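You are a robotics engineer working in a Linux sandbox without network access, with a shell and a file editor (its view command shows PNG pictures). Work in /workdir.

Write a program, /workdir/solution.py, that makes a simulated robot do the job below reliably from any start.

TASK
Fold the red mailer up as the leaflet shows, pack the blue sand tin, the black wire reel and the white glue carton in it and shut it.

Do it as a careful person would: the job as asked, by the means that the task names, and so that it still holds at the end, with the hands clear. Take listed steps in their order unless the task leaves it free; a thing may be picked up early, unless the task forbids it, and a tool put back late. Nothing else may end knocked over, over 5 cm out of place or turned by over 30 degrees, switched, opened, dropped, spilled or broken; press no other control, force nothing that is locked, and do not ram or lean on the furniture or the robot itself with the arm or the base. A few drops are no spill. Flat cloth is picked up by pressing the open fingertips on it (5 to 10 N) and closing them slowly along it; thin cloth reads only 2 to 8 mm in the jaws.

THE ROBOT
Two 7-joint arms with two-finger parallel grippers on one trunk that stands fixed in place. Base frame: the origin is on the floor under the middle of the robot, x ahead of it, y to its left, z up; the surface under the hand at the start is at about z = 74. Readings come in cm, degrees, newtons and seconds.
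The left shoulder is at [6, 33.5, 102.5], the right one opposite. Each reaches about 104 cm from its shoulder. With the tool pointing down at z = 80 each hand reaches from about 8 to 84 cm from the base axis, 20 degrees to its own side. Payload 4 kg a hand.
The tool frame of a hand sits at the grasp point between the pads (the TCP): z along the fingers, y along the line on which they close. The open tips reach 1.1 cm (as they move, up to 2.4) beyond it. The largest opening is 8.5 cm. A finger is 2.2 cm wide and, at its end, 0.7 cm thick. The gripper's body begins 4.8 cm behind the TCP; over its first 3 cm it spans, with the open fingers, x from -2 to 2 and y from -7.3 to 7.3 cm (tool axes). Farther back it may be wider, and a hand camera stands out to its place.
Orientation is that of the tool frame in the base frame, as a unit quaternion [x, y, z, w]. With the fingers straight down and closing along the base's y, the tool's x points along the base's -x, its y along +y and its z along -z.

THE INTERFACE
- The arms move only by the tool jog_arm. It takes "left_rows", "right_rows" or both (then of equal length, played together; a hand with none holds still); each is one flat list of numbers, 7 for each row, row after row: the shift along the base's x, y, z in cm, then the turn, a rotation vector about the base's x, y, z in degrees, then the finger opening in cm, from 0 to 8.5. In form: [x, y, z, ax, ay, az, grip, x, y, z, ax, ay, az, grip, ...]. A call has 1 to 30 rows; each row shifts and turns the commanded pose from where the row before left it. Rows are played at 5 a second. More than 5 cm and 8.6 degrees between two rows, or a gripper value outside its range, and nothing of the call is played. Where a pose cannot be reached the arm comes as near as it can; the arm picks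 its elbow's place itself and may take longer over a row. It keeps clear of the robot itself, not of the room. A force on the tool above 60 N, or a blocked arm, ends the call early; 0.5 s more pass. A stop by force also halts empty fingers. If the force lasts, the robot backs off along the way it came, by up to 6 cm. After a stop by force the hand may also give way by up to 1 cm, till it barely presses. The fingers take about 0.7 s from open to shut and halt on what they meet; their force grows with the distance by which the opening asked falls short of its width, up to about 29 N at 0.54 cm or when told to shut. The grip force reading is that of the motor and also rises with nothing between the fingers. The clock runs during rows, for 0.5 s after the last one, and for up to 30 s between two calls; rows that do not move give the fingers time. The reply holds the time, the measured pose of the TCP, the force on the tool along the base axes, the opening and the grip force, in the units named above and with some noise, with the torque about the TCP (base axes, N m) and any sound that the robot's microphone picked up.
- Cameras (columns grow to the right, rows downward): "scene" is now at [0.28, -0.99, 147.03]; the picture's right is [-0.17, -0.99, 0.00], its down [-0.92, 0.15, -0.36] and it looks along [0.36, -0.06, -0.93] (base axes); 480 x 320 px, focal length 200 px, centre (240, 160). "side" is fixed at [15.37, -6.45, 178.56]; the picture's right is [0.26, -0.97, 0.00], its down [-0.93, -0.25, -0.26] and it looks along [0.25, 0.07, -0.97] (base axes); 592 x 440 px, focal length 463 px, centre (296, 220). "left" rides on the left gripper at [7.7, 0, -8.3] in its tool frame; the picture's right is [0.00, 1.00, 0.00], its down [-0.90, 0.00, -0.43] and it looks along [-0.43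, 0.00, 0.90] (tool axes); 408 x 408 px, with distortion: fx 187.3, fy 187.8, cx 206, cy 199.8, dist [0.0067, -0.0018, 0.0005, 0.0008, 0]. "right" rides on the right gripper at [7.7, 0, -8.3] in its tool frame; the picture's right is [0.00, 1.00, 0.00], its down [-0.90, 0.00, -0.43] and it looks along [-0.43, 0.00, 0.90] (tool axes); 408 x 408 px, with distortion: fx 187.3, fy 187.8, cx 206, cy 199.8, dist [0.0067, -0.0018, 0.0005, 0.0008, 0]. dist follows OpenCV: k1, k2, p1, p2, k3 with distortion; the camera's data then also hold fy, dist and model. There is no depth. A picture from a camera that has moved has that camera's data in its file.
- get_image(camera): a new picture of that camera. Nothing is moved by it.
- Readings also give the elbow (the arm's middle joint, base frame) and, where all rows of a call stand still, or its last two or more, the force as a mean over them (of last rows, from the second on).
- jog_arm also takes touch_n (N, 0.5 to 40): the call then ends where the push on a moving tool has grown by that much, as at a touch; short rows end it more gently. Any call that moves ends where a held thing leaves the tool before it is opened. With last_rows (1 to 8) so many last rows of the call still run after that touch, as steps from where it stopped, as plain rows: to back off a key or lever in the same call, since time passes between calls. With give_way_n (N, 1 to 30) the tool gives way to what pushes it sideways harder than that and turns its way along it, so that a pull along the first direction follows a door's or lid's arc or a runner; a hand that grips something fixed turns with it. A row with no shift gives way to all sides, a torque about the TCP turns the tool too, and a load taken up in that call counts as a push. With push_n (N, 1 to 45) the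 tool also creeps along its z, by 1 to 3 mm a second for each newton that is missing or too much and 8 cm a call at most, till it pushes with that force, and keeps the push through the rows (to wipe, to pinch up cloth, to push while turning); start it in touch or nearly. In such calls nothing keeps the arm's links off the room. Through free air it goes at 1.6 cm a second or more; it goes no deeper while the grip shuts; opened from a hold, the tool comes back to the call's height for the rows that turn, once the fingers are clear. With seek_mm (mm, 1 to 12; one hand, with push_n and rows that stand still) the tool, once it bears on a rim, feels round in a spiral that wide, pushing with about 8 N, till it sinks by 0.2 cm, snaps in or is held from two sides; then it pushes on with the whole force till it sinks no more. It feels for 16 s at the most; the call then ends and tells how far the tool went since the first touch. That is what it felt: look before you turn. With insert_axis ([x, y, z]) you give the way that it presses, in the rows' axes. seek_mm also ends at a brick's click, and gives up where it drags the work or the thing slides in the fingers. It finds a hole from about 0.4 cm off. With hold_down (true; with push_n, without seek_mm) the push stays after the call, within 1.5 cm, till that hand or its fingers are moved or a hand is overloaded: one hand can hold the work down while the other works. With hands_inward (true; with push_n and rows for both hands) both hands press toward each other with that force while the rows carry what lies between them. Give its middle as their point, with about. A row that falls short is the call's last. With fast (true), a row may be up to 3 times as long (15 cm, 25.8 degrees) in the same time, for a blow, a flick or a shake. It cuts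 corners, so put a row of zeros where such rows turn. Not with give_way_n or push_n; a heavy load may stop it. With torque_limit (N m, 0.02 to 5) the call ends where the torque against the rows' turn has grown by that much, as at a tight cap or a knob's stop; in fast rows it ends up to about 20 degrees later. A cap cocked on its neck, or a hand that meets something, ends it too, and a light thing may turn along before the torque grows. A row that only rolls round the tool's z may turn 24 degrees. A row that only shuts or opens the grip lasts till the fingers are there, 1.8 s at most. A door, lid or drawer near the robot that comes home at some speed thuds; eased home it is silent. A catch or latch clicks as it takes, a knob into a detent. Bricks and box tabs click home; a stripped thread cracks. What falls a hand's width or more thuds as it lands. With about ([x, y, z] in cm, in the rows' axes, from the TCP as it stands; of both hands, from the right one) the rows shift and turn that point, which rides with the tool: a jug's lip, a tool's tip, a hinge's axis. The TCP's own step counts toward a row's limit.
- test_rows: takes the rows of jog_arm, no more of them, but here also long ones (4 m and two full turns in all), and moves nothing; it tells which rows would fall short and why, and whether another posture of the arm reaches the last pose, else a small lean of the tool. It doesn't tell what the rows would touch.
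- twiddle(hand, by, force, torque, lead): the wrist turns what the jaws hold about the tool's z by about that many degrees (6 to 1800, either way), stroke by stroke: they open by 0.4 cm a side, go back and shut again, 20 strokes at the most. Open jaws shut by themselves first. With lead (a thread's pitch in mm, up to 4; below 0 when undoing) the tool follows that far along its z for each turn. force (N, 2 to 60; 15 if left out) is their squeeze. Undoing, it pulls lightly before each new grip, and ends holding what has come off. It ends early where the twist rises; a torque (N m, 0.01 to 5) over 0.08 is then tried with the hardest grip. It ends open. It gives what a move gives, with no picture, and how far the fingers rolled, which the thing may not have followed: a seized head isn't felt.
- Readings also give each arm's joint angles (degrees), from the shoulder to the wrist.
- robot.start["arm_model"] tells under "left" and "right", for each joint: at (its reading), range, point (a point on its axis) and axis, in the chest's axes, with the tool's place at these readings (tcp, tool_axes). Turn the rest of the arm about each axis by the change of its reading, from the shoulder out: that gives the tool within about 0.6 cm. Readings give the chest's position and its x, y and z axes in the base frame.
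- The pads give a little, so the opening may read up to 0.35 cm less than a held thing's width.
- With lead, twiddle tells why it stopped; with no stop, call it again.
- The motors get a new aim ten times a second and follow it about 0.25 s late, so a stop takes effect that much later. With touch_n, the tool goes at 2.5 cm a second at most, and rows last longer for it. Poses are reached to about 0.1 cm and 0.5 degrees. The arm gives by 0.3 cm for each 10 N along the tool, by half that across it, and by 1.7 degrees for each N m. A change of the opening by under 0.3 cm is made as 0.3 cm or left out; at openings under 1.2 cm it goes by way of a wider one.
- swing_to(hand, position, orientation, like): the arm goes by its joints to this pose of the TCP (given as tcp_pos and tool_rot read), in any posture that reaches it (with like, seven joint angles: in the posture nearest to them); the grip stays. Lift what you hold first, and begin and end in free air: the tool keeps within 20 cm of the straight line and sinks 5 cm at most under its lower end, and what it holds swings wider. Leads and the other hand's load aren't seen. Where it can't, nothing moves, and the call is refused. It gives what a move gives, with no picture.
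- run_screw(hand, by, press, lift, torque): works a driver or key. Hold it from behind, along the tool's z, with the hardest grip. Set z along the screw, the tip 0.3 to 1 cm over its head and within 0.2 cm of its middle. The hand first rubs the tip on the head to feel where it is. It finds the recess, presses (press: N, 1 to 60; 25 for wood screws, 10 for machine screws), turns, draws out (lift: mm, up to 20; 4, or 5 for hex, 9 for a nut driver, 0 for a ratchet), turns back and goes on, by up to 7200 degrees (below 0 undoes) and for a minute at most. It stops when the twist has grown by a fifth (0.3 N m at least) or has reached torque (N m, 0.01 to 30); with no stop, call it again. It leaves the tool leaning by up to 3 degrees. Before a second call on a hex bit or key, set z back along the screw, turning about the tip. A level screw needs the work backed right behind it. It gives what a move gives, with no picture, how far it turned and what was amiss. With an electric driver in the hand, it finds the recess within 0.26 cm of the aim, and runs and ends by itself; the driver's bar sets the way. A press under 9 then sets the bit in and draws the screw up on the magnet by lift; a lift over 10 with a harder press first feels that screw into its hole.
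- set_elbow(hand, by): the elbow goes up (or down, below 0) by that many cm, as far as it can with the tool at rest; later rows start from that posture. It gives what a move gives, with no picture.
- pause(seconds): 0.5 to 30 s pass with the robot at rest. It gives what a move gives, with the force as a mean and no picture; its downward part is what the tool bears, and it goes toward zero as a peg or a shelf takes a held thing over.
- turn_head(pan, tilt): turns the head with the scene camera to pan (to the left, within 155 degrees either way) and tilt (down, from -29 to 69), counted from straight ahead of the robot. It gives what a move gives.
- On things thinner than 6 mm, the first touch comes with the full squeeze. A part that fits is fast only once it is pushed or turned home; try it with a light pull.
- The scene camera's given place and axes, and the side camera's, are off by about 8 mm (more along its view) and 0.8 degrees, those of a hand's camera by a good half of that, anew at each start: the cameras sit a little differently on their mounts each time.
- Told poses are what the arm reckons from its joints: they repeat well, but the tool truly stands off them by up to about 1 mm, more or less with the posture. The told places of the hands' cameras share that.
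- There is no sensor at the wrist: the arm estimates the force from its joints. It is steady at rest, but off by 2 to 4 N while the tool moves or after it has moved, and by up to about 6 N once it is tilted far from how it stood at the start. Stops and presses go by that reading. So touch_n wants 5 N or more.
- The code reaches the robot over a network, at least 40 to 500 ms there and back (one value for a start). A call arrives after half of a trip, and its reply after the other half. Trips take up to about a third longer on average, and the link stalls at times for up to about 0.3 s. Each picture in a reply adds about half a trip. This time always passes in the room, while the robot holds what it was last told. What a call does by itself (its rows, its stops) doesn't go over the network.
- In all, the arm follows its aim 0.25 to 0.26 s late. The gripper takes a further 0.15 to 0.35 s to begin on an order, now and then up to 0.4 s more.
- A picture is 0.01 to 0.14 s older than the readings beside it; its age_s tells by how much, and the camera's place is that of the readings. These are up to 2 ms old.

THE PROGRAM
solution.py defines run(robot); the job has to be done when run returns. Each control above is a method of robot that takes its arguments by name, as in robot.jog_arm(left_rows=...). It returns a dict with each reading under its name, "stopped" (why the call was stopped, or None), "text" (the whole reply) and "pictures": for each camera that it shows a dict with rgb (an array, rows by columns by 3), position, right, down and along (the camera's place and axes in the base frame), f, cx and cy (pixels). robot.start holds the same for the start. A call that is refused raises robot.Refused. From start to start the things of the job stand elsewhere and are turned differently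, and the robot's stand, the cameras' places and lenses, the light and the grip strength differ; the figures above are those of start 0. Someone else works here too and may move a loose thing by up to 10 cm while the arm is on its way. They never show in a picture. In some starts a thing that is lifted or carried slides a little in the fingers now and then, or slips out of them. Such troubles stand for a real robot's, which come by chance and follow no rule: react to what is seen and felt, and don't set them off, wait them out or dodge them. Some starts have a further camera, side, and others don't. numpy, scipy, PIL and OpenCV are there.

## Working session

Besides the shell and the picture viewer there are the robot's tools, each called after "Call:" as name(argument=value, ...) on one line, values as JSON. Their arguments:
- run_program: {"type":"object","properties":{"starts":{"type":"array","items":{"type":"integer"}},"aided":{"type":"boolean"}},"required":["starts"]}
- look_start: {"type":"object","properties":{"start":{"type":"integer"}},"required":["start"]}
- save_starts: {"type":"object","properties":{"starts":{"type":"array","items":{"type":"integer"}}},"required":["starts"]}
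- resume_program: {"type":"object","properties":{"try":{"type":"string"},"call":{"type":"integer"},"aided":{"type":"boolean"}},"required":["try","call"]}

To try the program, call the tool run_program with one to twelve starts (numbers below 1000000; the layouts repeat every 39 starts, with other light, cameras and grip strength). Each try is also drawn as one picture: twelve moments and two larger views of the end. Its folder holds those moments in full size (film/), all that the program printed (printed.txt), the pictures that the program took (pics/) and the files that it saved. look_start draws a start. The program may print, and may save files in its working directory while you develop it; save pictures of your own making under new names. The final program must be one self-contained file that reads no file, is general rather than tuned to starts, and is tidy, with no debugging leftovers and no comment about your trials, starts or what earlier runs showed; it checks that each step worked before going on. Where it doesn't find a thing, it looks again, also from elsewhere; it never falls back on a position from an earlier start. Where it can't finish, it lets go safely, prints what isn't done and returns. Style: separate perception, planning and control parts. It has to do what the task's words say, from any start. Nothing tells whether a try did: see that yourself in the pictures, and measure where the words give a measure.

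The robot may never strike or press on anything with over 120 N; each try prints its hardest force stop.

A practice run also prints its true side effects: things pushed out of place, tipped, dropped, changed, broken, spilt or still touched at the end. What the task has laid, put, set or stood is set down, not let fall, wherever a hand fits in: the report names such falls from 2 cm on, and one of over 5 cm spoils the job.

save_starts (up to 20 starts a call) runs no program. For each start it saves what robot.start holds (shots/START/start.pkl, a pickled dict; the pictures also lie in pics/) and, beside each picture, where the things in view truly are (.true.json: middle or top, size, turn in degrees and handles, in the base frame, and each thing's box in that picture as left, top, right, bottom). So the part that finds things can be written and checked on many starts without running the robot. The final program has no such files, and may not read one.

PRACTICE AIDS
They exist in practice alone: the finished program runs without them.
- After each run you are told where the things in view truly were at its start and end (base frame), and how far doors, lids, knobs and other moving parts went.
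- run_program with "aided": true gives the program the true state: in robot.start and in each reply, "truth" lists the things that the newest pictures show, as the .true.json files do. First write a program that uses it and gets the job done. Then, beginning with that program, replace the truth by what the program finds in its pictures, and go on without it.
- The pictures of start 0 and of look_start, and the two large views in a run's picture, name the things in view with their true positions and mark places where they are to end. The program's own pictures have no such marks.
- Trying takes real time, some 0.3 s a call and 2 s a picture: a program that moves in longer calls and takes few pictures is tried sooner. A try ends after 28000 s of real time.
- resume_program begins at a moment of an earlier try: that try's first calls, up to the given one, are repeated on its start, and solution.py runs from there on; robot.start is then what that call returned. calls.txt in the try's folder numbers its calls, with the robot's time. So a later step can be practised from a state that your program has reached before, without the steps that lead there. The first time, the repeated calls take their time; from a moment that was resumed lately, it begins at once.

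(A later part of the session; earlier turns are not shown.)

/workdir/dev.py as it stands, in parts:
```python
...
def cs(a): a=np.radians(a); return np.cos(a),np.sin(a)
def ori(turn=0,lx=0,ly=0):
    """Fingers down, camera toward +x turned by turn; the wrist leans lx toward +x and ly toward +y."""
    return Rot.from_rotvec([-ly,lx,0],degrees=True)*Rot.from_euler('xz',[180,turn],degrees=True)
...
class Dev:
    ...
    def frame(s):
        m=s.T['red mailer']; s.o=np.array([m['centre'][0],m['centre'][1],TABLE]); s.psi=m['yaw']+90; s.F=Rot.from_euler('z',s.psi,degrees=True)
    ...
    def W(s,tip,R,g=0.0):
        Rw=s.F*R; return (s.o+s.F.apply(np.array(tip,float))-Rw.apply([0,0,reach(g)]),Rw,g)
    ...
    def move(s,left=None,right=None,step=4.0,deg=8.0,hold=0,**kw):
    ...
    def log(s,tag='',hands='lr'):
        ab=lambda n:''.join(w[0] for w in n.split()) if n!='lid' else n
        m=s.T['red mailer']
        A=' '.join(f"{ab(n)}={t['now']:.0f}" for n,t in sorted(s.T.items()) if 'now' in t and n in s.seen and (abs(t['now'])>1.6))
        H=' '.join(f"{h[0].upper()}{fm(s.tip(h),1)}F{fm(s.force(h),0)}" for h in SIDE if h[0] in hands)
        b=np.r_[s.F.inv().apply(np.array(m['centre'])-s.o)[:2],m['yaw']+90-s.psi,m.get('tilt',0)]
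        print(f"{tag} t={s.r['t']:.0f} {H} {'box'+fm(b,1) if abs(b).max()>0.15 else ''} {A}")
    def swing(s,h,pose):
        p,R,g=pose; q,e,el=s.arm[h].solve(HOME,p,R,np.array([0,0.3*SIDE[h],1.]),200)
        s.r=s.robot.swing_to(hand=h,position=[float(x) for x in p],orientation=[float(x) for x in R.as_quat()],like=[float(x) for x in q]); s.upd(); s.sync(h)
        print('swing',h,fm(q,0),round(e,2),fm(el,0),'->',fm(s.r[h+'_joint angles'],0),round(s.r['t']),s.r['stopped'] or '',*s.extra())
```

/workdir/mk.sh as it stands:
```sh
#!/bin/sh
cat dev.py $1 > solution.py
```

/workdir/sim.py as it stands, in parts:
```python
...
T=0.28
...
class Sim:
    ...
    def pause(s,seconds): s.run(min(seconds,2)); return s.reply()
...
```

```bash
cd /workdir; cat sim.py
```

```text
"""Local replica of the robot and the mailer (for path design only)."""
import numpy as np, mujoco, pickle, json, glob, cv2, copy
from scipy.spatial.transform import Rotation as Rot
from PIL import Image
exec(open('/workdir/arm.py').read().split("if __name__")[0])
T=0.28
def rect(x0,x1,y0,y1): return [(x0,y0),(x1,y0),(x1,y1),(x0,y1)]
def mir(P,sx=1,sy=1): return [(x*sx,y*sy) for x,y in P]
EAR=[(5.98,9),(11.27,9),(11.27,11.8),(9.7,14.15),(5.98,14.15)]
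WING=[(11.8,8.21),(12.4,9.7),(13.7,11.3),(15.2,12.4),(16.8,13.1),(20.1,13.1),(21.75,8.21)]
TUCK=[(22.42,-7.65),(26,-7.65),(27.05,-7.2),(27.5,-6.1),(27.5,6.1),(27.05,7.2),(26,7.65),(22.42,7.65)]
PAN={'base':(None,rect(-5.65,5.65,-9.33,9.33),None,None,0),
 'front wall':('base',rect(-11.42,-5.65,-9,9),(-5.65,0),(0,1,0),18),
 'back wall':('base',rect(5.65,11.46,-9,9),(5.65,0),(0,-1,0),18),
 'lid':('back wall',rect(11.46,22.42,-8.21,8.21),(11.46,0),(0,-1,0),16.4),
 'tuck flap':('lid',TUCK,(22.42,0),(0,-1,0),15.3)}
for n,s in(('left',1),('right',-1)):
    PAN[n+' front ear']=('front wall',mir(EAR,-1,s),(-8.6,9*s),(s,0,0),5.3)
    PAN[n+' back ear']=('back wall',mir(EAR,1,s),(8.6,9*s),(s,0,0),5.3)
    PAN[n+' lid wing']=('lid',mir(WING,1,s),(16.8,8.21*s),(s,0,0),9.9)
    PAN[n+' outer wall']=('base',mir(rect(-5.65,5.65,9.33,15.13),1,s),(0,9.33*s),(s,0,0),11.3)
    PAN[n+' wall top']=(n+' outer wall',mir(rect(-5.3,5.3,15.13,15.8),1,s),(0,15.13*s),(s,0,0),11)
    PAN[n+' inner wall']=(n+' wall top',mir([(-5.3,15.8),(5.3,15.8),(5.05,21.35),(-5.05,21.35)],1,s),(0,15.8*s),(s,0,0),10.6)
def S(v,k=.01): return ' '.join(f'{x*k:.6g}' for x in np.ravel(v))
def prism(P,a,b,axis):
    return [np.insert(np.array(p,float),axis,c) for p in P for c in (a,b)]
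def truth0(s):
    D={}
    for f in glob.glob(f'/workdir/shots/{s}/pics/*.true.json'):
        for t in json.load(open(f))['things']: D[t['name']]=t
    return D
class Refused(Exception): pass
class Sim:
    Refused=Refused
    def __init__(s,no,mu=0.5,ty=0.009,keep=0.55,lag=0.25,pose=None,seed=0):
        s.no=no; s.s0=pickle.load(open(f'/workdir/shots/{no%39}/start.pkl','rb')); D=truth0(no%39); s.keep=keep; s.lag=lag
        c=D['red mailer']['centre']; psi=D['red mailer']['yaw']+90; s.E=E=json.load(open('/workdir/edges.json'))[str(no%39)]
        if pose: c=pose[:2]; psi=pose[2]
        meshes=[]
        def mesh(V): meshes.append(f'<mesh name="m{len(meshes)}" vertex="{S(V)}"/>'); return f'm{len(meshes)-1}'
        def body(n):
            par,P,h,ax,L=PAN[n]; P=np.array(P,float); A=abs(cv2.contourArea(P.astype(np.float32))); m=max(A*0.045e-3,1e-3)
            col=f'rgba="0.72 0.16 0.15 1" friction="{mu}" mass="{m}" solref="0.004 1" solimp="0.98 0.995 0.001" name="{n}"'
            if len(P)==4: lo,hi=P.min(0),P.max(0); lo=lo+(0.12 if 'inner' in n else 0)*np.array([1,0]); hi=hi-(0.12 if 'inner' in n else 0)*np.array([1,0]); g=f'<geom type="box" pos="{S([*(lo+hi)/2,0])}" size="{S([*(hi-lo)/2,T/2])}" {col}/>'
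            else: g=f'<geom type="mesh" mesh="{mesh(prism(P,-T/2,T/2,2))}" {col}/>'
            if par: j=f'<body name="{n}"><joint name="{n}" pos="{S([*h,0])}" axis="{S(ax,1)}" armature="2e-5" damping="{2e-4*L}" range="-100 178"/>'
            else: j=f'<body name="base" pos="{S([c[0],c[1],74+T/2])}" euler="0 0 {psi}"><freejoint/>'
            return j+g+''.join(body(k) for k,v in PAN.items() if v[0]==n)+'</body>'
        blank=body('base')
        fol=mesh(prism([(-1.95,3.7),(-1.45,3.7),(-1.25,1.2),(-1.95,1.2)],-0.8,0.8,0)); fol2=mesh(prism([(-2.35,1.3),(-1.15,1.35),(0.5,0.35),(0.4,-0.45),(-2.2,0.1)],-1.35,1.35,0))
        link=mesh(prism([(-.45,.4),(.45,-.4),(4.1,4.1),(3.3,4.75)],-1.95,1.95,0)); coup=mesh(prism([(4.9,-.97),(5.5,-.9),(5.6,3.6),(3.9,4.0),(1.7,-.6)],-1.35,1.35,0))
        def hand(h,bit):
            dark=f'rgba="0.05 0.05 0.05 1" contype="{bit}" conaffinity="{7-bit}" mass="0.001" friction="0.7" priority="1" solref="0.004 1" solimp="0.95 0.99 0.001"'
            f=''
            for k in(0,1):
                f+=f'''<body pos="0 0 -0.1384" euler="0 0 {180*k}"><body pos="0 0.0132 0.0609" gravcomp="1"><joint name="{h}a{k}" axis="1 0 0" armature="0.003" damping="0.15" range="-1 47"/>
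                <geom name="{h} link{k}" type="mesh" mesh="{link}" {dark}/>
                <body pos="0 0.055 0.0375" gravcomp="1"><joint name="{h}b{k}" pos="0 -0.018 0.0065" axis="1 0 0" armature="0.003"/>
                <geom name="{h} pad{k}" type="box" pos="0 -0.0225 0.03227" size="0.011 0.003 0.01875" {dark.replace('0.05 0.05 0.05','0.2 0.2 0.2')}/>
                <geom name="{h} prong{k}" type="mesh" mesh="{fol}" {dark}/><geom name="{h} knuckle{k}" type="mesh" mesh="{fol2}" {dark}/>
                <geom name="{h} coupler{k}" type="box" pos="0 0.004 -0.018" euler="12 0 0" size="0.0135 0.005 0.02" {dark}/></body></body></body>'''
            return f'''<body name="{h}" gravcomp="1"><inertial pos="0 0 0" mass="3" diaginertia=".02 .02 .02"/>
            {''.join(f'<joint name="{h}{i}" type="slide" axis="{S(np.eye(3)[i],1)}" stiffness="1900" damping="180"/>' for i in range(3))}<joint name="{h}r" type="ball" stiffness="34" damping="3"/>
            <body gravcomp="1"><geom name="{h} palm" type="cylinder" pos="0 0 -0.105" size="0.0375 0.041" {dark}/><geom name="{h} driver" type="box" pos="0 0 -0.076" size="0.0135 0.062 0.012" {dark}/>
            <geom name="{h} camera" type="box" pos="0.081 0 -0.100" euler="0 -25 0" size="0.021 0.021 0.013" {dark}/><geom name="{h} mount" type="box" pos="0.05 0 -0.135" size="0.04 0.02 0.01" {dark}/>
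            <geom name="{h} wrist" type="capsule" fromto="0 0 -0.19 0 0 -0.31" size="0.047" {dark.replace('0.05 0.05 0.05','0.85 0.85 0.85')}/></body>{f}</body>'''
        b=D.get('refill goods board')
        if b is None:
            tt=[D.get(k) for k in('blue sand tin','black wire reel','white glue carton')]; t=next((x for x in tt if x),None); b={'centre':[c[0],-25],'yaw':t['yaw'] if t else 90}
        ya=np.radians(b['yaw']); u=np.array([-np.sin(ya),np.cos(ya)]); bc=np.array(b['centre'][:2])
        goods=f'<body name="refill goods board" pos="{S([*bc,74.5])}" euler="0 0 {b["yaw"]}"><freejoint/><geom name="board" type="box" size=".05 .11 .005" mass=".15" rgba=".7 .55 .35 1"/></body>'
        for n,o,g,hh in(('blue sand tin',-7.3,'type="cylinder" size=".025 .0155" mass=".1" rgba=".1 .2 .6 1"',1.55),('black wire reel',.3,'type="cylinder" size=".024 .013" mass=".06" rgba=".08 .08 .08 1"',1.3),('white glue carton',7.4,'type="box" size=".033 .016 .013" mass=".04" rgba=".9 .9 .88 1"',1.3)):
            goods+=f'<body name="{n}" pos="{S([*(bc+o*u),75+hh])}" euler="0 0 {b["yaw"]}"><freejoint/><geom name="{n}" {g} friction=".6" solref=".004 1"/></body>'
        eq=''.join(f'<joint joint1="{h}a0" joint2="{h}a1" solref=".004 1" solimp=".99 .999 .001"/>'+''.join(f'<joint joint1="{h}b{k}" joint2="{h}a{k}" polycoef="0 -1 0 0 0" solref=".004 1" solimp=".99 .999 .001"/>' for k in(0,1)) for h in('left','right'))
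        eq+=''.join(f'<connect name="{n}" body1="{n} inner wall" body2="base" anchor="{S([0,21.35*y,0])}" active="false" solref=".004 1" solimp=".98 .995 .001"/>' for n,y in(('left',1),('right',-1)))
        hs=hand('left',2)+hand('right',4)
        xml=f'''<mujoco><option timestep="0.002" integrator="implicitfast" cone="elliptic" impratio="10"/><asset>{''.join(meshes)}</asset>
        <worldbody><geom name="table" type="box" pos="{S([E+40,20,72])}" size=".4 .7 .02" friction=".7" solref=".004 1" solimp=".98 .995 .001" rgba=".25 .42 .33 1"/><geom name="floor" type="plane" size="3 3 1" rgba=".6 .52 .42 1"/>
        <geom name="leaflet" type="box" pos="{S([E+55.5,12,87])}" euler="0 36 0" size=".002 .21 .16" rgba=".9 .9 .9 1"/>{blank}{goods}{hs}</worldbody><equality>{eq}</equality></mujoco>'''
        s.m=m=mujoco.MjModel.from_xml_string(xml); s.d=d=mujoco.MjData(m)
        for n,y in(('left',1),('right',-1)): m.equality(n).data[3:6]=[0,0.0866*y,0.0025]
        s.names=[n for n in PAN if n!='base']; s.J=np.array([m.joint(n).id for n in s.names]); s.Q=m.jnt_qposadr[s.J]
        s.ty=np.array([PAN[n][4]*ty for n in s.names]); s.rest=np.zeros(len(s.J)); s.D=np.zeros(len(s.J))
        s.H=('left','right'); s.cmd={}; s.g={}; s.ga={}; s.q={}; s.arm={}; s.gq={}
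        for h in s.H:
            s.cmd[h]=(np.array(s.s0[h+'_tcp_pos']),Rot.from_quat(s.s0[h+'_tool_rot'])); s.g[h]=s.ga[h]=8.5; s.gq[h]=[]; s.q[h]=np.array(s.s0[h+'_joint angles']); s.arm[h]=ArmModel(s.s0,h)
            s.aim(h,*s.cmd[h],True)
        s.adr={h:(m.joint(h+'0').qposadr[0],m.joint(h+'a0').qposadr[0],m.joint(h+'a0').dofadr[0],m.joint(h+'a1').dofadr[0]) for h in s.H}
        s.touch={}; s.film=[]; s.calls=0; s.fg={h:0 for h in s.H}; s.warn=set(); s.fmax=0; s.click=False; s.every=None; s.view=None
        mujoco.mj_forward(m,d); s.run(0.1); s.start=s.reply(); s.start['arm_model']=s.s0['arm_model']; s.start['pictures']=s.s0['pictures']
    def aim(s,h,p,R,jump=False):
        a=s.m.joint(h+'0').qposadr[0]; v=np.r_[p/100,R.as_quat(scalar_first=True)]; s.m.qpos_spring[a:a+7]=v
        if jump: s.d.qpos[a:a+7]=v
    def width(s,h):
        a=s.d.qpos[s.adr[h][1]]; return 2*(1.32+3.7*np.cos(a)-4.4*np.sin(a)-0.75)
    def pose(s,h):
        a=s.adr[h][0]; return s.d.qpos[a:a+3]*100,Rot.from_quat(s.d.qpos[a+3:a+7],scalar_first=True)
    def force(s,h):
        a=s.adr[h][0]; v=s.m.joint(h+'0').dofadr[0]; return s.d.qfrc_constraint[v:v+3].copy()
    def tick(s):
        m,d=s.m,s.d; th=np.degrees(d.qpos[s.Q]); s.D=np.maximum(s.D,abs(th)); sb=12.5+(1-s.keep)*np.maximum(s.D-12.5,0)*(s.D>17)
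        s.rest=np.where(s.D>17,np.clip(s.rest,th-sb,th+sb),0); m.qpos_spring[s.Q]=np.radians(s.rest); m.jnt_stiffness[s.J]=s.ty/np.radians(sb)
        for h in s.H:
            while s.gq[h] and s.gq[h][0][0]<=d.time: s.ga[h]=s.gq[h].pop(0)[1]
            f=np.clip((s.width(h)-(s.ga[h] if s.ga[h]>0.01 else -1))*54,-29,29); s.fg[h]=f
            v=d.qvel[s.adr[h][2]]; d.qfrc_applied[list(s.adr[h][2:])]=f*0.052-np.clip(v-np.clip(v,-1.1,1.1),-.5,.5)*1.0
        mujoco.mj_step(m,d,5)
        for n,y in(('left',1),('right',-1)):
            e=m.equality(n).id
            if not d.eq_active[e]:
                b=d.body(n+' inner wall'); B=d.body('base'); p=B.xmat.reshape(3,3).T@(b.xpos+b.xmat.reshape(3,3)@[0,.2135*y,0]-B.xpos)*100
                if abs(p[1]*y-8.66)<0.2 and p[2]<0.45: d.eq_active[e]=1; s.click=True
        if s.every and d.time>=s.every[0]: s.every[0]+=s.every[1]; s.snap()
    def note(s):
        for c in s.d.contact:
            a,b=s.m.geom(c.geom1).name,s.m.geom(c.geom2).name
            ha,hb=(x.split()[-1].rstrip('01') in('pad','prong','knuckle','link','coupler','palm','driver','camera','mount','wrist') for x in(a,b))
            if hb and not ha: a,b,ha,hb=b,a,hb,ha
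            if ha and not(a.split()[-1][:3]=='pad' and not hb): s.touch[a.rstrip('01')+'~'+b]=1
            elif not ha and ('leaflet' in(a,b) or('board' in(a,b) and (a in PAN or b in PAN))): s.touch[a+'~'+b]=1
    def run(s,t):
        for _ in range(int(round(t/0.01))): s.tick()
    def ik(s,h,p,R):
        A=s.arm[h]; q,e,el=A.solve(s.q[h],p,R,n=12); j=(q-s.q[h]+180)%360-180; q=s.q[h]+j; s.q[h]=q
        if e>0.3: s.warn.add(f'{h} unreachable')
        for i in np.where((q<A.lim[:,0]+5)|(q>A.lim[:,1]-5))[0]: s.warn.add(f'{h} joint{i+1} limit')
        if abs(j).max()>25: s.warn.add(f'{h} joint jump')
        if h=='right' and el[1]<-42: s.warn.add('right elbow near wall')
        if el[2]<90: s.warn.add(h+' elbow low')
        return el
    def jog_arm(s,left_rows=None,right_rows=None,touch_n=None,**kw):
        rows={h:np.reshape(r,(-1,7)) for h,r in(('left',left_rows),('right',right_rows)) if r is not None}; n=len(next(iter(rows.values()))); stop=None
        for r in rows.values():
            if n>30 or np.linalg.norm(r[:,:3],axis=1).max()>5.001 or np.linalg.norm(r[:,3:6],axis=1).max()>8.6 or r[:,6].min()<0 or r[:,6].max()>8.5: raise Refused('rows')
        s.run(0.15); F0={h:s.force(h) for h in rows}
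        for i in range(n):
            N=20 if not touch_n else max(20,int(max(np.linalg.norm(r[i,:3]) for r in rows.values())/2.5*100))
            if all(not r[i,:6].any() for r in rows.values()): N=max(N,*[int(abs(r[i,6]-s.g[h])/8.5*70+s.lag*100) if r[i,6]!=s.g[h] else 0 for h,r in rows.items()])
            for h,r in rows.items():
                if r[i,6]!=s.g[h]: s.gq[h].append((s.d.time+s.lag,r[i,6])); s.g[h]=r[i,6]
            for k in range(1,N+1):
                if k%2==0:
                    for h,r in rows.items(): s.aim(h,s.cmd[h][0]+r[i,:3]*k/N,Rot.from_rotvec(r[i,3:6]*k/N,degrees=True)*s.cmd[h][1])
                s.tick()
                if k%5==0:
                    for h,r in rows.items():
                        F=s.force(h); s.fmax=max(s.fmax,np.linalg.norm(F)); u=r[i,:3]/(np.linalg.norm(r[i,:3])+1e-9)
                        if np.linalg.norm(F)>60: stop=f'{h}: the force on the tool passed its limit'
                        if touch_n and -(F-F0[h])@u>touch_n: stop=f'{h}: the push grew by as much as was asked'
                    if stop: break
            s.note()
            if stop:
                s.run(0.1)
                for h in rows: s.cmd[h]=(s.pose(h)[0].copy(),s.pose(h)[1]); s.aim(h,*s.cmd[h])
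                break
            for h,r in rows.items(): s.cmd[h]=(s.cmd[h][0]+r[i,:3],Rot.from_rotvec(r[i,3:6],degrees=True)*s.cmd[h][1]); s.ik(h,*s.cmd[h])
        s.run(0.5); return s.reply(stop)
    def pause(s,seconds): s.run(min(seconds,2)); return s.reply()
    def turn_head(s,pan,tilt): return s.reply()
    def swing_to(s,hand,position,orientation,like=None):
        p=np.array(position); R=Rot.from_quat(orientation); s.q[hand]=s.arm[hand].solve(like,p,R)[0]; s.cmd[hand]=(p,R); s.aim(hand,p,R,True); s.run(.3); return s.reply()
    def truth(s):
        out=[]; d=s.d
        for n in('base','blue sand tin','black wire reel','white glue carton','refill goods board'):
            b=d.body(n); M=b.xmat.reshape(3,3); out.append(dict(name='red mailer' if n=='base' else n,centre=list(np.round(b.xpos*100,1)),yaw=round(np.degrees(np.arctan2(M[1,0],M[0,0])))-(90 if n=='base' else 0),tilt=round(np.degrees(np.arccos(min(1,M[2,2]))))))
        return out+[dict(name='red mailer '+n,now=round(float(np.degrees(d.qpos[a])),1)) for n,a in zip(s.names,s.Q)]
    def reply(s,stop=None):
        s.calls+=1; txt=[]
        if s.touch: txt.append('touch: '+', '.join(s.touch))
        if s.warn: txt.append('WARN: '+', '.join(s.warn))
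        if s.click: txt.append('sound: a click')
        r=dict(t=s.d.time,stopped=stop,text='\n'.join(txt or['t:']),truth=s.truth(),pictures={}); s.touch={}; s.warn=set(); s.click=False
        for k in('chest position','chest axes','head pan, tilt'): r[k]=s.s0[k]
        for h in s.H:
            p,R=s.pose(h); F=list(s.force(h)); r.update({h+'_tcp_pos':list(p),h+'_tool_rot':list(R.as_quat()),h+'_contact_force':F,h+'_mean force':F,h+'_gripper_width':max(0,s.width(h)),h+'_gripper_force':max(0,s.fg[h]),h+'_joint angles':list(s.q[h]),h+'_elbow':list(s.arm[h].fk(s.q[h])[2][3])})
        return r
    def render(s,c,W,H,skip=()):
        u,v=np.meshgrid(np.arange(W)+.5,np.arange(H)+.5); V=np.array(c['along'])+((u-c['cx'])/c['f'])[...,None]*c['right']+((v-c['cy'])/c['f'])[...,None]*c['down']
        V=V.reshape(-1,3); V/=np.linalg.norm(V,axis=1)[:,None]; n=len(V); gid=np.zeros(n,np.int32); dist=np.zeros(n); N=np.zeros(3*n)
        for g in skip: s.m.geom(g).group=5
        mujoco.mj_multiRay(s.m,s.d,np.array(c['position'])/100,V.ravel(),np.array([1,1,1,1,1,0],np.uint8),1,-1,gid,dist,N,n,10.0)
        for g in skip: s.m.geom(g).group=0
        N=N.reshape(-1,3); col=s.m.geom_rgba[gid,:3]; sh=0.62+0.25*N@[-.35,.3,.89]+0.2*abs((N*V).sum(1))
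        im=np.where(gid[:,None]<0,.7,col*sh[:,None]).reshape(H,W,3); return (np.clip(im,0,1)*255).astype(np.uint8),gid.reshape(H,W)
    def get_image(s,camera):
        r=s.reply()
        if camera in s.H:
            p,R=s.pose(camera); c=dict(position=list(p+R.apply([7.7,0,-8.3])),right=R.apply([0,1,0]),down=R.apply([-.902,0,-.432]),along=R.apply([-.432,0,.902]),f=187.5,cx=204,cy=204); W=H=408
        else: c={k:v for k,v in s.s0['pictures'][camera].items() if k!='rgb'}; H,W=s.s0['pictures'][camera]['rgb'].shape[:2]
        c['rgb']=s.render(c,W,H,[camera+' camera',camera+' mount'] if camera in s.H else ())[0]; r['pictures']={camera:c}; return r
    def snap(s,az=None,el=None,dist=None,W=360,H=280):
        az0,el0,d0=s.view or(200,25,40); az=az0 if az is None else az; el=el0 if el is None else el; dist=dist or d0
        B=s.d.body('base'); M=B.xmat.reshape(3,3); az=np.radians(az)+np.arctan2(M[1,0],M[0,0]); el=np.radians(el); al=-np.array([np.cos(az)*np.cos(el),np.sin(az)*np.cos(el),np.sin(el)])
        r=np.cross(al,[0,0,1]); r/=np.linalg.norm(r); c=dict(position=B.xpos*100+[0,0,6]-al*dist*2,along=al,right=r,down=np.cross(al,r),f=W*2,cx=W/2,cy=H/2)
        im,g=s.render(c,W,H,['leaflet']); im=(255*(im/255)**.7).astype(np.uint8); e=(g!=np.roll(g,1,0))|(g!=np.roll(g,1,1)); im[e]//=2
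        im=np.ascontiguousarray(im); cv2.putText(im,f'{s.d.time:.1f}',(3,14),0,.45,(255,255,0)); s.film.append(im)
    def save_film(s,out='/workdir/v/a.png',cols=4,last=12):
        F=s.film[-last:]
        if not F: return
        F=F+[F[0]*0]*(-len(F)%cols); Image.fromarray(np.vstack([np.hstack(F[i:i+cols]) for i in range(0,len(F),cols)])).save(out)
if __name__=='__main__':
    import sys,time
    t=time.time(); sim=Sim(int(sys.argv[1])); G={'__name__':'sol'}; exec(open('/workdir/solution.py').read(),G)
    if len(sys.argv)>2: a=[float(x) for x in sys.argv[2].split(',')]; sim.every=[a[0],a[1]]; sim.view=a[2:] or None
    try: G['run'](sim)
    finally: sim.save_film(); print('real',round(time.time()-t),'sim',round(sim.d.time),'fmax',round(sim.fmax))
```

View /workdir/start0/pics/000_side.png

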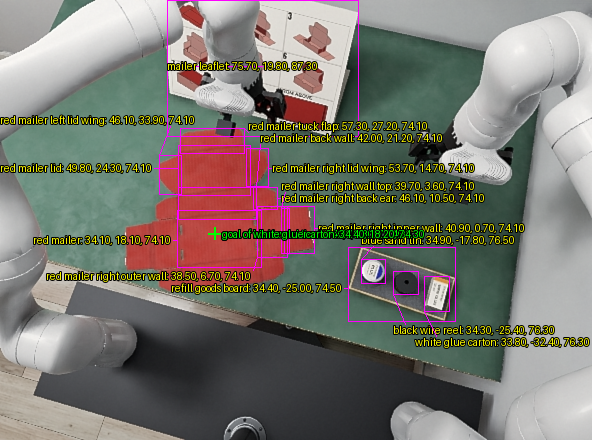

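```bash
cd /workdir; ls runs/017_start38 runs/017_start38/*; cat runs/017_start38/printed.txt; cat runs/017_start14/printed.txt; cat runs/017_start4/printed.txt | head -30; cat runs/015_start38/printed.txt | head -20; cat runs/016_start38/printed.txt | head
```

```text
runs/017_start38/calls.txt
runs/017_start38/film.png
runs/017_start38/printed.txt
runs/017_start38/solution.py

runs/017_start38:
calls.txt
film
film.png
pics
printed.txt
solution.py

runs/017_start38/film:
00_0s.png
01_0s.png
02_10s.png
03_10s.png
04_10s.png
05_17s.png
06_17s.png
07_23s.png
08_23s.png
09_23s.png
10_26s.png
11_26s.png

runs/017_start38/pics:
000_left.json
000_left.png
000_right.json
000_right.png
000_scene.json
000_scene.png
000_side.json
000_side.png
swing left (-11,22,-41,91,15,72,-39) 0.0 (21,36,142) -> (-10,22,-40,91,14,72,-38) 10 
swing right (19,43,-18,50,12,88,-26) 0.0 (33,-24,133) -> (20,43,-16,50,10,88,-26) 16 
touch t=21 L(-13.6,2.5,0.0)F(2,-1,2) R(-0.8,2.6,0.5)F(-7,-6,27) box(0.2,0.1,0.0,0.0) 
in t=23 L(-11.9,2.5,0.0)F(-12,0,7) R(-0.4,2.7,0.5)F(-1,-2,24) box(0.6,0.1,0.0,0.0) 
lift t=25 L(-10.0,2.5,3.6)F(2,-1,1) R(-0.2,2.7,0.5)F(1,-1,23) box(0.8,0.1,0.0,0.0) 
rel t=26  box(0.8,0.1,0.0,0.0) 
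swing left (2,3,-13,110,1,67,-19) 0.0 (8,33,145) -> (3,3,-12,110,0,67,-19) 9 
swing right (25,33,-20,69,11,80,-40) 0.0 (27,-24,138) -> (25,33,-20,69,10,80,-40) 20 
touch t=26 L(-13.7,2.4,0.0)F(0,2,4) R(-0.9,2.6,0.5)F(-8,-12,29)  
in t=28 L(-12.0,2.6,0.0)F(-14,0,9) R(-0.5,2.8,0.5)F(-3,-6,24) box(0.5,0.3,0.0,0.0) 
lift t=30 L(-10.0,2.5,3.5)F(1,0,-1) R(-0.2,2.8,0.5)F(2,-4,25) box(0.8,0.3,-1.0,0.0) 
rel t=31  box(0.8,0.3,-1.0,0.0) 
swing left (-36,17,-61,102,16,70,3) 0.0 (15,40,143) -> (-34,15,-57,103,14,69,6) 8 
swing right (22,18,-32,94,10,71,-88) 0.0 (18,-29,143) -> (24,17,-28,94,9,71,-87) 22 
touch t=27 L(-13.7,2.5,0.0)F(-1,2,4) R(-0.9,2.5,0.4)F(0,-10,29)  
in t=29 L(-12.2,2.6,0.0)F(-18,1,8) R(-0.6,2.8,0.4)F(2,-8,26) box(0.5,0.2,1.0,0.0) 
lift t=31 L(-10.7,2.6,3.5)F(-13,1,2) R(-0.5,2.9,0.4)F(3,-7,26) box(0.8,0.3,1.0,0.0) fw=35
rel t=32  box(0.8,0.3,1.0,0.0) fw=12
90 t=38 L(-6.8,2.6,4.5)F(-5,0,0) R(2.7,-3.4,0.4)F(-2,-7,19) box(0.6,0.1,-1.0,0.0) fw=86
up 165 0s t=41 L(-2.3,2.5,2.3)F(-15,0,40) box(0.6,0.3,-1.0,0.0) fw=152 lfe=-40 rfe=-40
  rel t=45  box(0.6,0.3,-1.0,0.0) fw=82 lfe=-36 rfe=-36
up 165 4s t=54 L(-2.1,2.6,1.5)F(-11,0,29) box(0.6,0.3,-1.0,0.0) fw=162 lfe=-79 rfe=-79
  rel t=57  box(0.6,0.3,-1.0,0.0) fw=95 lfe=-44 rfe=-44
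ear 180 t=69 L(-4.5,4.6,1.3)F(9,1,3) box(-0.1,0.1,3.0,0.0) fw=80 lfe=172 rfe=-44
  rel t=72  box(-0.1,0.1,4.0,0.0) fw=80 lfe=91 rfe=-44
10s t=83  box(-0.1,0.1,4.0,0.0) fw=80 lfe=91 rfe=-44
OFF left 1.47 0.5
touchL t=7 L(-0.86,-2.54,0.57) F(-11,7,30) R(-13.52,-2.49,0.08) F(1,1,0) box(0.0,0.0,0.1),-84,0 
OFF right 0.67 1.1
in t=9 L(-0.33,-2.58,0.57) F(-3,5,27) R(-11.91,-2.36,0.01) F(-13,1,3) box(0.6,-0.1,0.1),-85,0 
OFF right 0.56 0.9
lift t=10 L(-0.23,-2.60,0.55) F(-1,5,26) R(-10.93,-2.39,3.02) F(-9,0,0) box(0.8,-0.1,0.1),-84,0 fw=30
rel t=11 L(-0.22,-2.60,0.55) F(-1,5,26) R(-13.51,-2.44,0.17) F(-1,1,1) box(0.8,-0.1,0.1),-84,0 fw=9
OFF left 1.52 0.6
60 t=16 L(3.13,-0.13,0.50) F(-2,5,29) R(-8.95,-2.37,4.27) F(-6,0,0) box(0.9,-0.1,0.1),-85,0 fw=59
STOP ['right hand out of reach, approached as far as the arm can: row 2 (row 2: joint 7 at its end (1 is at the shoulder); short by 0.5 cm and 0.0 degrees)']
90 t=17 L(3.13,-0.13,0.50) F(-2,4,29) R(-7.33,-2.37,4.81) F(-4,-1,0) box(0.9,-0.1,0.1),-85,0 fw=77
 rel t=19 L(3.14,-0.13,0.50) F(-2,4,29) R(-9.63,-2.58,3.55) F(0,-1,2) box(0.9,-0.1,0.1),-85,0 fw=50
up 110 t=22 L(3.14,-0.14,0.50) F(-2,4,29) R(-4.15,-2.56,4.51) F(-2,2,4) box(0.9,-0.1,0.1),-85,0 fw=112
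  rel t=24 L(3.14,-0.14,0.50) F(-2,4,29) R(-9.67,-2.58,3.51) F(1,0,-1) box(0.9,-0.1,0.1),-85,0 fw=56
up 130 t=28 L(3.14,-0.14,0.50) F(-2,4,29) R(-2.90,-2.56,3.45) F(-2,1,4) box(0.9,-0.1,0.1),-85,0 fw=132
  rel t=31 L(3.14,-0.15,0.50) F(-2,4,29) R(-9.73,-2.59,3.58) F(-1,0,0) box(0.9,-0.1,0.1),-85,0 fw=67
OFF right 0.52 0.5
up 145 t=35 L(3.14,-0.15,0.50) F(-2,4,28) R(-2.37,-2.54,2.83) F(-5,-1,13) box(0.9,-0.1,0.1),-85,0 lfe=-12 fw=142 rfe=-12
  rel t=38 L(3.15,-0.15,0.50) F(-2,4,29) R(-9.38,-2.61,3.83) F(1,0,3) box(0.9,-0.1,0.1),-85,0 lfe=-3 fw=74 rfe=-3
OFF right 1.16 0.7
swing left (-11,22,-41,91,15,72,6) 0.0 (21,36,142) -> (-9,21,-39,91,14,72,7) 8 
swing right (19,43,-18,50,12,88,-26) 0.0 (33,-24,133) -> (20,43,-15,50,10,88,-26) 14 
touch t=19 L(-13.3,2.5,0.0)F(-2,0,6) R(-0.9,2.5,0.5)F(-6,-6,22)  
in t=21 L(-11.6,2.5,0.0)F(-11,-1,9) R(-0.6,2.6,0.5)F(-1,-2,19) box(0.3,0.1,0.0,0.0) 
lift t=22 L(-10.0,2.6,3.0)F(0,-1,0) R(-0.4,2.6,0.5)F(0,-2,20) box(0.6,0.1,0.0,0.0) 
rel t=23  box(0.6,0.1,0.0,0.0) 
```

```bash
cd /workdir; cat > e2.py <<'EOF'
def corner(R,n,g=0):
    """Offset from the middle of the tips to the tip corner that leads along n."""
    x,y,z=R.as_matrix().T; return 1.1*np.clip(x@n*6,-1,1)*x+(0.6+g/2)*np.clip(y@n*6,-1,1)*y
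def run(robot):
    d=Dev(robot); d.frame(); W=d.W; kind={55:1,44:2,42:3}[round(d.o[0])]
    RP=ori(0); RH=ori(0,15,-28); Y=2.5
    d.swing('left',W([-8,10,25],ori(0))); d.swing('right',W([3,-18,25],ori(0)))
    d.move(right=W([-1,Y,10],RH),left=W([-13.6,Y,10],RP))
    d.move(right=W([-1,Y,1.2],RH),left=W([-13.6,Y,0.8],RP))
    d.move(right=W([-1.3,Y,-2.0],RH),left=W([-13.6,Y,-0.1],RP),step=0.6); d.log('touch')
    A=lambda a,pre,h:W([-5.65-(5.77-pre)*cs(a)[0]-1.1,Y,-h+(5.8-pre*(h<0.5))*cs(a)[1]],RP)
    d.move(left=[A(0,0.3,0.1),A(0,2.0,-0.1)],right=[W([-1.3,Y,-2.0],RH),W([-2,Y,-2.0],RH)],step=0.5); d.log('in')
    if kind==2:
        for a in (3,6,10,15,20): d.move(left=A(a,2.0,-0.1)); d.log(f'a{a}')
        d.move(left=[A(a,p,0.05) for a,p in ((30,1.5),(40,1.1),(48,1.0))]); d.log('lift')
    else: d.move(left=[A(a,p,0.0) for a,p in ((6,2.0),(13,2.0),(21,1.8),(30,1.5),(40,1.2),(48,1.0))]); d.log('lift')
    d.move(left=[W([-13,Y,4],RP),W([-13.4,Y,0.15],RP)]); d.log('rel','')
    if d.T['front wall']['now']<5: return
    R2=ori(0,5,-40)
    d.move(right=[W([-1,Y,2],RH),W([2.5,-3.5,2],R2)]); d.frame()
    d.move(right=W([2.5,-3.5,-0.6],R2),step=0.6)
    def P(a,r=4.7,push=0.2,rev=1):
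        c,s=cs(a); n=np.array([s,0,c])*rev; R=RP
        return W(np.array([-5.65-r*c,Y,0.14+r*s])+(push-0.14)*n-corner(R,n),R)
    d.move(left=[A(12,0.7,1.05)]+[A(a,0.8,1.3) for a in range(22,93,10)]); d.log('90')
    def fold(B,hold=0,push=0.2):
        d.move(left=[P(a) for a in range(90,B,10)]+[P(B,push=push)])
        if hold: d.log(f'up {B}','l'); d.pause(hold)
        d.log(f'up {B} {hold}s','l')
        d.move(left=[P(a) for a in range(B,89,-10)]+[A(a,0,1.0) for a in (80,70,60,50,40)]); d.log(f'  rel','')
        d.move(left=[A(a,0,1.0) for a in (50,60,70,80,90)])
    def back(xs):
        d.move(left=[A(60,0,1),W([-10,Y,9],RP),W([-3.5,Y,9],RP),W([-3.5,Y,3.5],RP)])
        for x in xs:
            d.move(left=W([x+1.24,Y,3.0],RP),step=1); d.log(f'back {x}','l')
            d.move(left=W([-3.5,Y,3.0],RP),step=1); d.log('  rel','')
        d.move(left=[W([-3.5,Y,9],RP),W([-12,Y,9],RP),A(30,-0.5,1)]+[A(a,0,1.0) for a in (40,50,60,70,80,90)])
    if kind==1:
        fold(120); fold(120); fold(120,25); fold(135); fold(135,25); back([-6.5,-7.5,-9]); fold(100); fold(135)
    else:
        fold(165,0,0.6); fold(165,10,0.6); d.move(left=A(50,0,1)); d.pause(20); d.log('20s',''); back([-5.65,-6.1,-6.6]); fold(110); fold(135)
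EOF
./mk.sh e2.py; python3 sim.py 14 | cut -c1-200 | head -50
```

```text
swing left (2,3,-13,110,1,67,-19) 0.0 (8,33,145) -> (2,3,-13,110,1,67,-19) 0 
swing right (25,33,-20,69,11,80,-40) 0.0 (27,-24,138) -> (25,33,-20,69,11,80,-40) 1 
touch t=6 L(-13.6,2.5,0.0)F(0,0,2) R(-1.1,2.5,0.7)F(3,-1,50)  
in t=8 L(-12.5,2.5,0.1)F(-36,0,1) R(-1.3,2.5,0.7)F(12,0,50)  
a3 t=9 L(-12.5,2.5,0.4)F(-36,0,1) R(-1.4,2.5,0.7)F(10,0,50)  fw=4
a6 t=10 L(-12.4,2.5,0.6)F(-35,0,2) R(-1.5,2.5,0.7)F(9,0,50)  fw=6
a10 t=10 L(-12.3,2.5,0.9)F(-35,0,3) R(-1.6,2.5,0.7)F(8,0,50)  fw=9
a15 t=11 L(-12.2,2.5,1.3)F(-34,0,4) R(-1.6,2.5,0.7)F(7,0,50)  fw=14
a20 t=12 L(-12.1,2.5,1.8)F(-33,0,8) R(-1.7,2.5,0.7)F(6,0,50)  fw=19
lift t=13 L(-10.6,2.5,4.0)F(-13,0,9) R(-1.7,2.5,0.7)F(5,0,50) box(0.2,0.0,0.0,0.0) fw=47
rel t=14  box(0.2,0.0,0.0,0.0) fw=19
90 t=20 L(-6.8,2.5,4.4)F(-4,0,-2) R(2.5,-3.5,0.6)F(0,0,22)  fw=91
up 165 0s t=22 L(-2.3,2.5,1.4)F(-4,0,8)  fw=166 lfe=-90 rfe=-90
  rel t=26   fw=84 lfe=-43 rfe=-43
up 165 t=30 L(-2.2,2.5,1.4)F(-2,0,8)  fw=166 lfe=-90 rfe=-90
up 165 10s t=32 L(-2.2,2.5,1.4)F(-2,0,8)  fw=166 lfe=-90 rfe=-90
  rel t=35   fw=84 lfe=-43 rfe=-43
20s t=40   fw=84 lfe=-43 rfe=-43
back -5.65 t=43 L(-4.4,2.5,3.0)F(0,0,0)  fw=84 lfe=-43 rfe=-43
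  rel t=44   fw=84 lfe=-43 rfe=-43
back -6.1 t=45 L(-4.7,2.5,3.0)F(2,0,0)  fw=82 lfe=-43 rfe=-43
  rel t=46   fw=84 lfe=-43 rfe=-43
back -6.6 t=47 L(-4.9,2.5,3.1)F(9,0,2) box(0.0,0.0,0.0,1.0) fw=80 lfe=-42 rfe=-43
  rel t=48   fw=84 lfe=-43 rfe=-43
up 110 0s t=52 L(-5.1,2.5,4.5)F(-1,0,0)  fw=111 lfe=-43 rfe=-43
  rel t=54   fw=84 lfe=-43 rfe=-43
up 135 0s t=58 L(-3.5,2.5,3.5)F(-2,0,1)  fw=136 lfe=-42 rfe=-42
  rel t=61   fw=84 lfe=-43 rfe=-43
real 8 sim 62 fmax 52
```

Call:
run_program(starts=[38,14], aided=true)

```text
start 38: the program ran to its end; ended at 135 s after 42 calls; force stops 0; side effects: kit box is still touched; kit box front is still touched; picture: runs/018_start38/film.png
truly, at the start (base frame, cm): red mailer middle [54.8, 10.7, 74.1], turned -84.0 degrees; blue sand tin middle [48.9, -29.7, 76.5], turned -40.0 degrees; red mailer inside top [55.2, 10.7, 74.3], turned -84.0 degrees; black wire reel middle [53.8, -23.9, 76.3], turned -40.0 degrees; white glue carton middle [58.4, -18.5, 76.3], turned -40.0 degrees; refill goods board middle [53.5, -24.2, 74.5], turned -40.0 degrees; red mailer left outer wall middle [53.5, 22.8, 74.1], turned to -0.0 degrees (shut 90.0, open 0.0); red mailer left front ear middle [45.3, 21.2, 74.1], turned to -0.0 degrees (shut 90.0, open 0.0); red mailer left wall top middle [53.2, 26.0, 74.1], turned to 0.0 degrees (shut 90.0, open 0.0); red mailer left inner wall middle [52.9, 29.2, 74.1], turned to 0.0 degrees (shut 90.0, open 0.0); red mailer front wall middle [46.4, 9.7, 74.1], turned to 0.0 degrees (shut 90.0, open 0.0); red mailer left back ear middle [62.0, 23.0, 74.1], turned to 0.0 degrees (shut 90.0, open 0.0); red mailer back wall middle [63.4, 11.6, 74.1], turned to -0.0 degrees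 (shut 90.0, open 0.0); red mailer left lid wing middle [70.7, 22.7, 74.1], turned to 0.0 degrees (shut 90.0, open 0.0); red mailer right front ear middle [47.7, -1.7, 74.1], turned to -0.0 degrees (shut 90.0, open 0.0); red mailer right outer wall middle [56.1, -1.5, 74.1], turned to -0.0 degrees (shut 90.0, open 0.0)
truly, at the end (base frame, cm): red mailer middle [55.9, 10.9, 74.1], turned -85.0 degrees; blue sand tin middle [48.9, -29.7, 76.5], turned -40.0 degrees; red mailer inside top [56.3, 10.9, 74.3], turned -85.0 degrees; black wire reel middle [53.8, -23.9, 76.3], turned -40.0 degrees; white glue carton middle [58.4, -18.5, 76.3], turned -40.0 degrees; red mailer front wall middle [49.9, 10.4, 77.0], turned to 83.1 degrees (shut 90.0, open 0.0); red mailer right outer wall middle [56.9, -1.3, 74.2], turned to 0.0 degrees (shut 90.0, open 0.0); red mailer back wall middle [64.4, 11.6, 74.2], turned to 0.0 degrees (shut 90.0, open 0.0); red mailer right back ear middle [65.2, 0.1, 74.2], turned to 0.0 degrees (shut 90.0, open 0.0); red mailer left front ear middle [49.0, 21.9, 76.9], turned to 0.0 degrees (shut 90.0, open 0.0); red mailer right front ear middle [50.9, -1.0, 76.9], turned to 0.2 degrees (shut 90.0, open 0.0); red mailer right wall top middle [57.1, -4.5, 74.2], turned to -0.0 degrees (shut 90.0, open 0.0); red mailer right inner wall middle [57.4, -7.7, 74.2], turned to 0.0 degrees (shut 90.0, open 0.0); red mailer left outer wall middle [54.9, 23.1, 74.2], turned to 0.1 degrees (shut 90.0, open 0.0); red mailer lid middle [72.8, 12.3, 74.2], turned to -0.1 degrees (shut 90.0, open 0.0); red mailer right lid wing middle [73.7, 2.0, 74.2], turned to -0.0 degrees (shut 90.0, open 0.0)
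truly, parts that move: red mailer left outer wall turns from 90 (shut) to 0 (open) degrees: -0 at the start, -0 to 0.9 on the way, 0.1 at the end; red mailer left front ear turns from 90 (shut) to 0 (open) degrees: -0 at the start, -0 to -0 on the way, 0 at the end; red mailer left wall top turns from 90 (shut) to 0 (open) degrees: 0 at the start, -0.1 to 0 on the way, -0.1 at the end; red mailer left inner wall turns from 90 (shut) to 0 (open) degrees: 0 at the start, 0 to 0 on the way, -0 at the end; red mailer front wall turns from 90 (shut) to 0 (open) degrees: 0 at the start, 0 to 129.2 on the way, 83.1 at the end; red mailer left back ear turns from 90 (shut) to 0 (open) degrees: 0 at the start, 0 to 0.4 on the way, 0.4 at the end; red mailer back wall turns from 90 (shut) to 0 (open) degrees: -0 at the start, -0 to 0.1 on the way, 0 at the end; red mailer left lid wing turns from 90 (shut) to 0 (open) degrees: 0 at the start, 0 to 0 on the way, 0 at the end
swing left (-11,22,-41,91,15,72,-39) 0.0 (21,36,142) -> (-10,22,-40,91,14,72,-38) 10 
swing right (19,43,-18,50,12,88,-26) 0.0 (33,-24,133) -> (20,43,-16,50,11,88,-26) 16 
touch t=22 L(-13.6,2.6,0.0)F(1,1,3) R(-1.0,2.5,0.5)F(-8,-8,36)  
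in t=24 L(-11.9,2.6,0.0)F(-21,1,9) R(-0.5,2.5,0.5)F(8,-2,30) box(0.6,0.0,0.0,0.0) 
lift t=26 L(-10.6,2.7,3.5)F(-11,0,3) R(-0.5,2.5,0.5)F(10,-1,29) box(0.8,0.0,0.0,0.0) fw=36
rel t=27  box(0.8,0.0,0.0,0.0) fw=12
90 t=33 L(-6.7,2.6,4.5)F(-5,1,5) R(3.1,-3.4,0.5)F(2,-1,14) box(0.8,0.1,-1.0,0.0) fw=83
up 120 0s t=34 L(-4.4,2.6,4.3)F(-4,0,7) box(0.8,0.1,-1.0,0.0) fw=111
  rel t=36  box(0.8,0.1,-1.0,0.0) fw=55
up 120 0s t=39 L(-4.3,2.6,4.3)F(-4,-1,6) box(0.8,0.1,-1.0,0.0) fw=112
  rel t=42  box(0.8,0.1,-1.0,0.0) fw=58
up 120 t=45 L(-4.3,2.5,4.3)F(-2,1,4) box(0.8,0.1,-1.0,0.0) fw=112
up 120 25s t=70 L(-4.3,2.6,4.2)F(-1,1,3) box(0.8,0.1,-1.0,0.0) fw=112
  rel t=73  box(0.8,0.1,-1.0,0.0) fw=66
up 135 0s t=76 L(-3.3,2.5,3.6)F(-2,1,6) box(0.8,0.1,-1.0,0.0) fw=128
  rel t=79  box(0.8,0.1,-1.0,0.0) fw=70
up 135 t=82 L(-3.2,2.6,3.6)F(-1,1,6) box(0.8,0.1,-1.0,0.0) fw=129
up 135 25s t=108 L(-3.2,2.6,3.6)F(-1,1,5) box(0.8,0.1,-1.0,0.0) fw=129
  rel t=110  box(0.8,0.1,-1.0,0.0) fw=77
back -6.5 t=115 L(-5.2,2.6,3.1)F(3,-2,3) box(0.8,0.1,-1.0,0.0) fw=60
  rel t=116  box(0.8,0.1,-1.0,0.0) fw=61
back -7.5 t=117 L(-6.2,2.6,3.1)F(2,0,1) box(0.8,0.1,-1.0,0.0) fw=47
  rel t=118  box(0.8,0.1,-1.0,0.0) fw=61
back -9 t=120 L(-7.8,2.6,3.1)F(1,-1,3) box(0.8,0.1,-1.0,0.0) fw=34
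  rel t=122  box(0.8,0.1,-1.0,0.0) fw=58
up 100 0s t=126 L(-5.9,2.6,4.8)F(-2,1,4) box(0.8,0.1,-1.0,0.0) fw=91
  rel t=128  box(0.8,0.1,-1.0,0.0) fw=73
up 135 0s t=131 L(-3.3,2.6,3.6)F(-2,-1,6) box(0.8,0.1,-1.0,0.0) fw=128
  rel t=134  box(0.8,0.1,-1.0,0.0) fw=74

start 14: the program ran to its end; ended at 36 s after 13 calls; force stops 1, the hardest at 60 N; side effects: kit box is still touched; picture: runs/018_start14/film.png
truly, at the start (base frame, cm): red mailer middle [44.3, 15.8, 74.1], turned -86.0 degrees; blue sand tin middle [42.4, -14.3, 76.5], turned 173.0 degrees; red mailer inside top [44.7, 15.9, 74.3], turned -86.0 degrees; black wire reel middle [41.5, -21.8, 76.3], turned 173.0 degrees; white glue carton middle [40.7, -28.9, 76.3], turned 173.0 degrees; refill goods board middle [41.6, -21.4, 74.5], turned 173.0 degrees; red mailer front wall middle [35.8, 15.3, 74.1], turned to 0.0 degrees (shut 90.0, open 0.0); red mailer right outer wall middle [45.1, 3.6, 74.1], turned to -0.0 degrees (shut 90.0, open 0.0); red mailer back wall middle [52.9, 16.4, 74.1], turned to -0.0 degrees (shut 90.0, open 0.0); red mailer right front ear middle [36.7, 3.8, 74.1], turned to -0.0 degrees (shut 90.0, open 0.0); red mailer right back ear middle [53.5, 4.9, 74.1], turned to 0.0 degrees (shut 90.0, open 0.0); red mailer right wall top middle [45.3, 0.4, 74.1], turned to 0.0 degrees (shut 90.0, open 0.0); red mailer left outer wall middle [43.5, 28.1, 74.1], turned to -0.0 degrees (shut 90.0, open 0.0); red mailer right inner wall middle [45.5, -2.8, 74.1], turned to 0.0 degrees (shut 90.0, open 0.0); red mailer left front ear middle [35.2, 26.8, 74.1], turned to -0.0 degrees (shut 90.0, open 0.0); red mailer left back ear middle [52.0, 27.8, 74.1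], turned to 0.0 degrees (shut 90.0, open 0.0)
truly, at the end (base frame, cm): red mailer middle [46.0, 16.3, 74.1], turned -86.0 degrees; blue sand tin middle [42.4, -14.3, 76.5], turned 173.0 degrees; red mailer inside top [46.4, 16.4, 74.3], turned -86.0 degrees; black wire reel middle [41.5, -21.8, 76.3], turned 173.0 degrees; white glue carton middle [40.7, -28.9, 76.3], turned 173.0 degrees; red mailer front wall middle [37.5, 15.8, 74.2], turned to 1.1 degrees (shut 90.0, open 0.0); red mailer back wall middle [54.6, 16.9, 74.2], turned to 0.0 degrees (shut 90.0, open 0.0); red mailer left outer wall middle [45.2, 28.6, 74.2], turned to 0.0 degrees (shut 90.0, open 0.0); red mailer left front ear middle [36.9, 27.2, 74.2], turned to 0.1 degrees (shut 90.0, open 0.0); red mailer right outer wall middle [46.9, 4.1, 74.2], turned to 0.0 degrees (shut 90.0, open 0.0); red mailer right front ear middle [38.4, 4.3, 74.2], turned to 0.3 degrees (shut 90.0, open 0.0); red mailer left wall top middle [45.0, 31.8, 74.2], turned to -0.1 degrees (shut 90.0, open 0.0); red mailer left back ear middle [53.7, 28.4, 74.2], turned to 0.0 degrees (shut 90.0, open 0.0); red mailer right back ear middle [55.2, 5.5, 74.2], turned to 0.0 degrees (shut 90.0, open 0.0); red mailer right wall top middle [47.1, 0.9, 74.2], turned to -0.0 degrees (shut 90.0, open 0.0); red mailer left inner wall middle [44.8, 35.0, 74.2], turned to -0.0 degrees (shut 90.0, open 0.0)
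truly, parts that move: red mailer front wall turns from 90 (shut) to 0 (open) degrees: 0 at the start, 0 to 1.2 on the way, 1.1 at the end; red mailer right outer wall turns from 90 (shut) to 0 (open) degrees: -0 at the start, -0 to 0.3 on the way, 0 at the end; red mailer back wall turns from 90 (shut) to 0 (open) degrees: -0 at the start, -0 to 0.1 on the way, 0 at the end; red mailer right front ear turns from 90 (shut) to 0 (open) degrees: -0 at the start, -0 to 0.3 on the way, 0.3 at the end; red mailer right back ear turns from 90 (shut) to 0 (open) degrees: 0 at the start, 0 to 0 on the way, 0 at the end; red mailer right wall top turns from 90 (shut) to 0 (open) degrees: 0 at the start, -0.1 to 0 on the way, -0 at the end; red mailer left outer wall turns from 90 (shut) to 0 (open) degrees: -0 at the start, -0 to 0.9 on the way, 0 at the end; red mailer right inner wall turns from 90 (shut) to 0 (open) degrees: 0 at the start, 0 to 0 on the way, 0 at the end
swing left (2,3,-13,110,1,67,-19) 0.0 (8,33,145) -> (3,3,-12,110,1,67,-19) 9 
swing right (25,33,-20,69,11,80,-40) 0.0 (27,-24,138) -> (25,33,-20,69,11,80,-40) 20 
touch t=26 L(-13.7,2.5,0.0)F(0,2,3) R(-1.0,2.5,0.5)F(-7,-15,39)  
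in t=28 L(-12.0,2.8,0.0)F(-20,0,6) R(-0.6,2.8,0.5)F(4,-9,33) box(0.5,0.3,-1.0,0.0) 
STOP stopped in row 1 (right hand): the force on the tool passed its limit at 60 N (the readings are from after the stop); the commanded pose is now the measured one
a3 t=29 L(-11.9,2.8,0.0)F(1,-1,2) R(-0.6,2.9,0.7)F(-3,-2,1) box(0.8,0.3,-1.0,0.0) 
  >> stops so far: 1, the hardest at 60 N
a6 t=30 L(-10.5,2.6,0.5)F(1,-1,0) R(-0.4,2.8,0.7)F(-1,-3,2) box(1.8,0.4,0.0,0.0) 
  >> stops so far: 1, the hardest at 60 N
a10 t=31 L(-10.5,2.6,0.7)F(0,1,0) R(-0.4,2.8,0.7)F(-1,-3,2) box(1.8,0.4,0.0,0.0) 
  >> stops so far: 1, the hardest at 60 N
a15 t=32 L(-10.4,2.5,1.0)F(1,0,1) R(-0.4,2.8,0.7)F(-1,-3,2) box(1.8,0.4,0.0,0.0) 
  >> stops so far: 1, the hardest at 60 N
a20 t=33 L(-10.3,2.5,1.4)F(2,0,0) R(-0.4,2.8,0.7)F(-1,-3,3) box(1.8,0.4,0.0,0.0) 
  >> stops so far: 1, the hardest at 60 N
lift t=35 L(-10.0,2.5,3.5)F(2,0,0) R(-0.4,2.8,0.7)F(-1,-3,2) box(1.8,0.4,0.0,0.0) 
  >> stops so far: 1, the hardest at 60 N
rel t=36  box(1.7,0.4,0.0,0.0)
```

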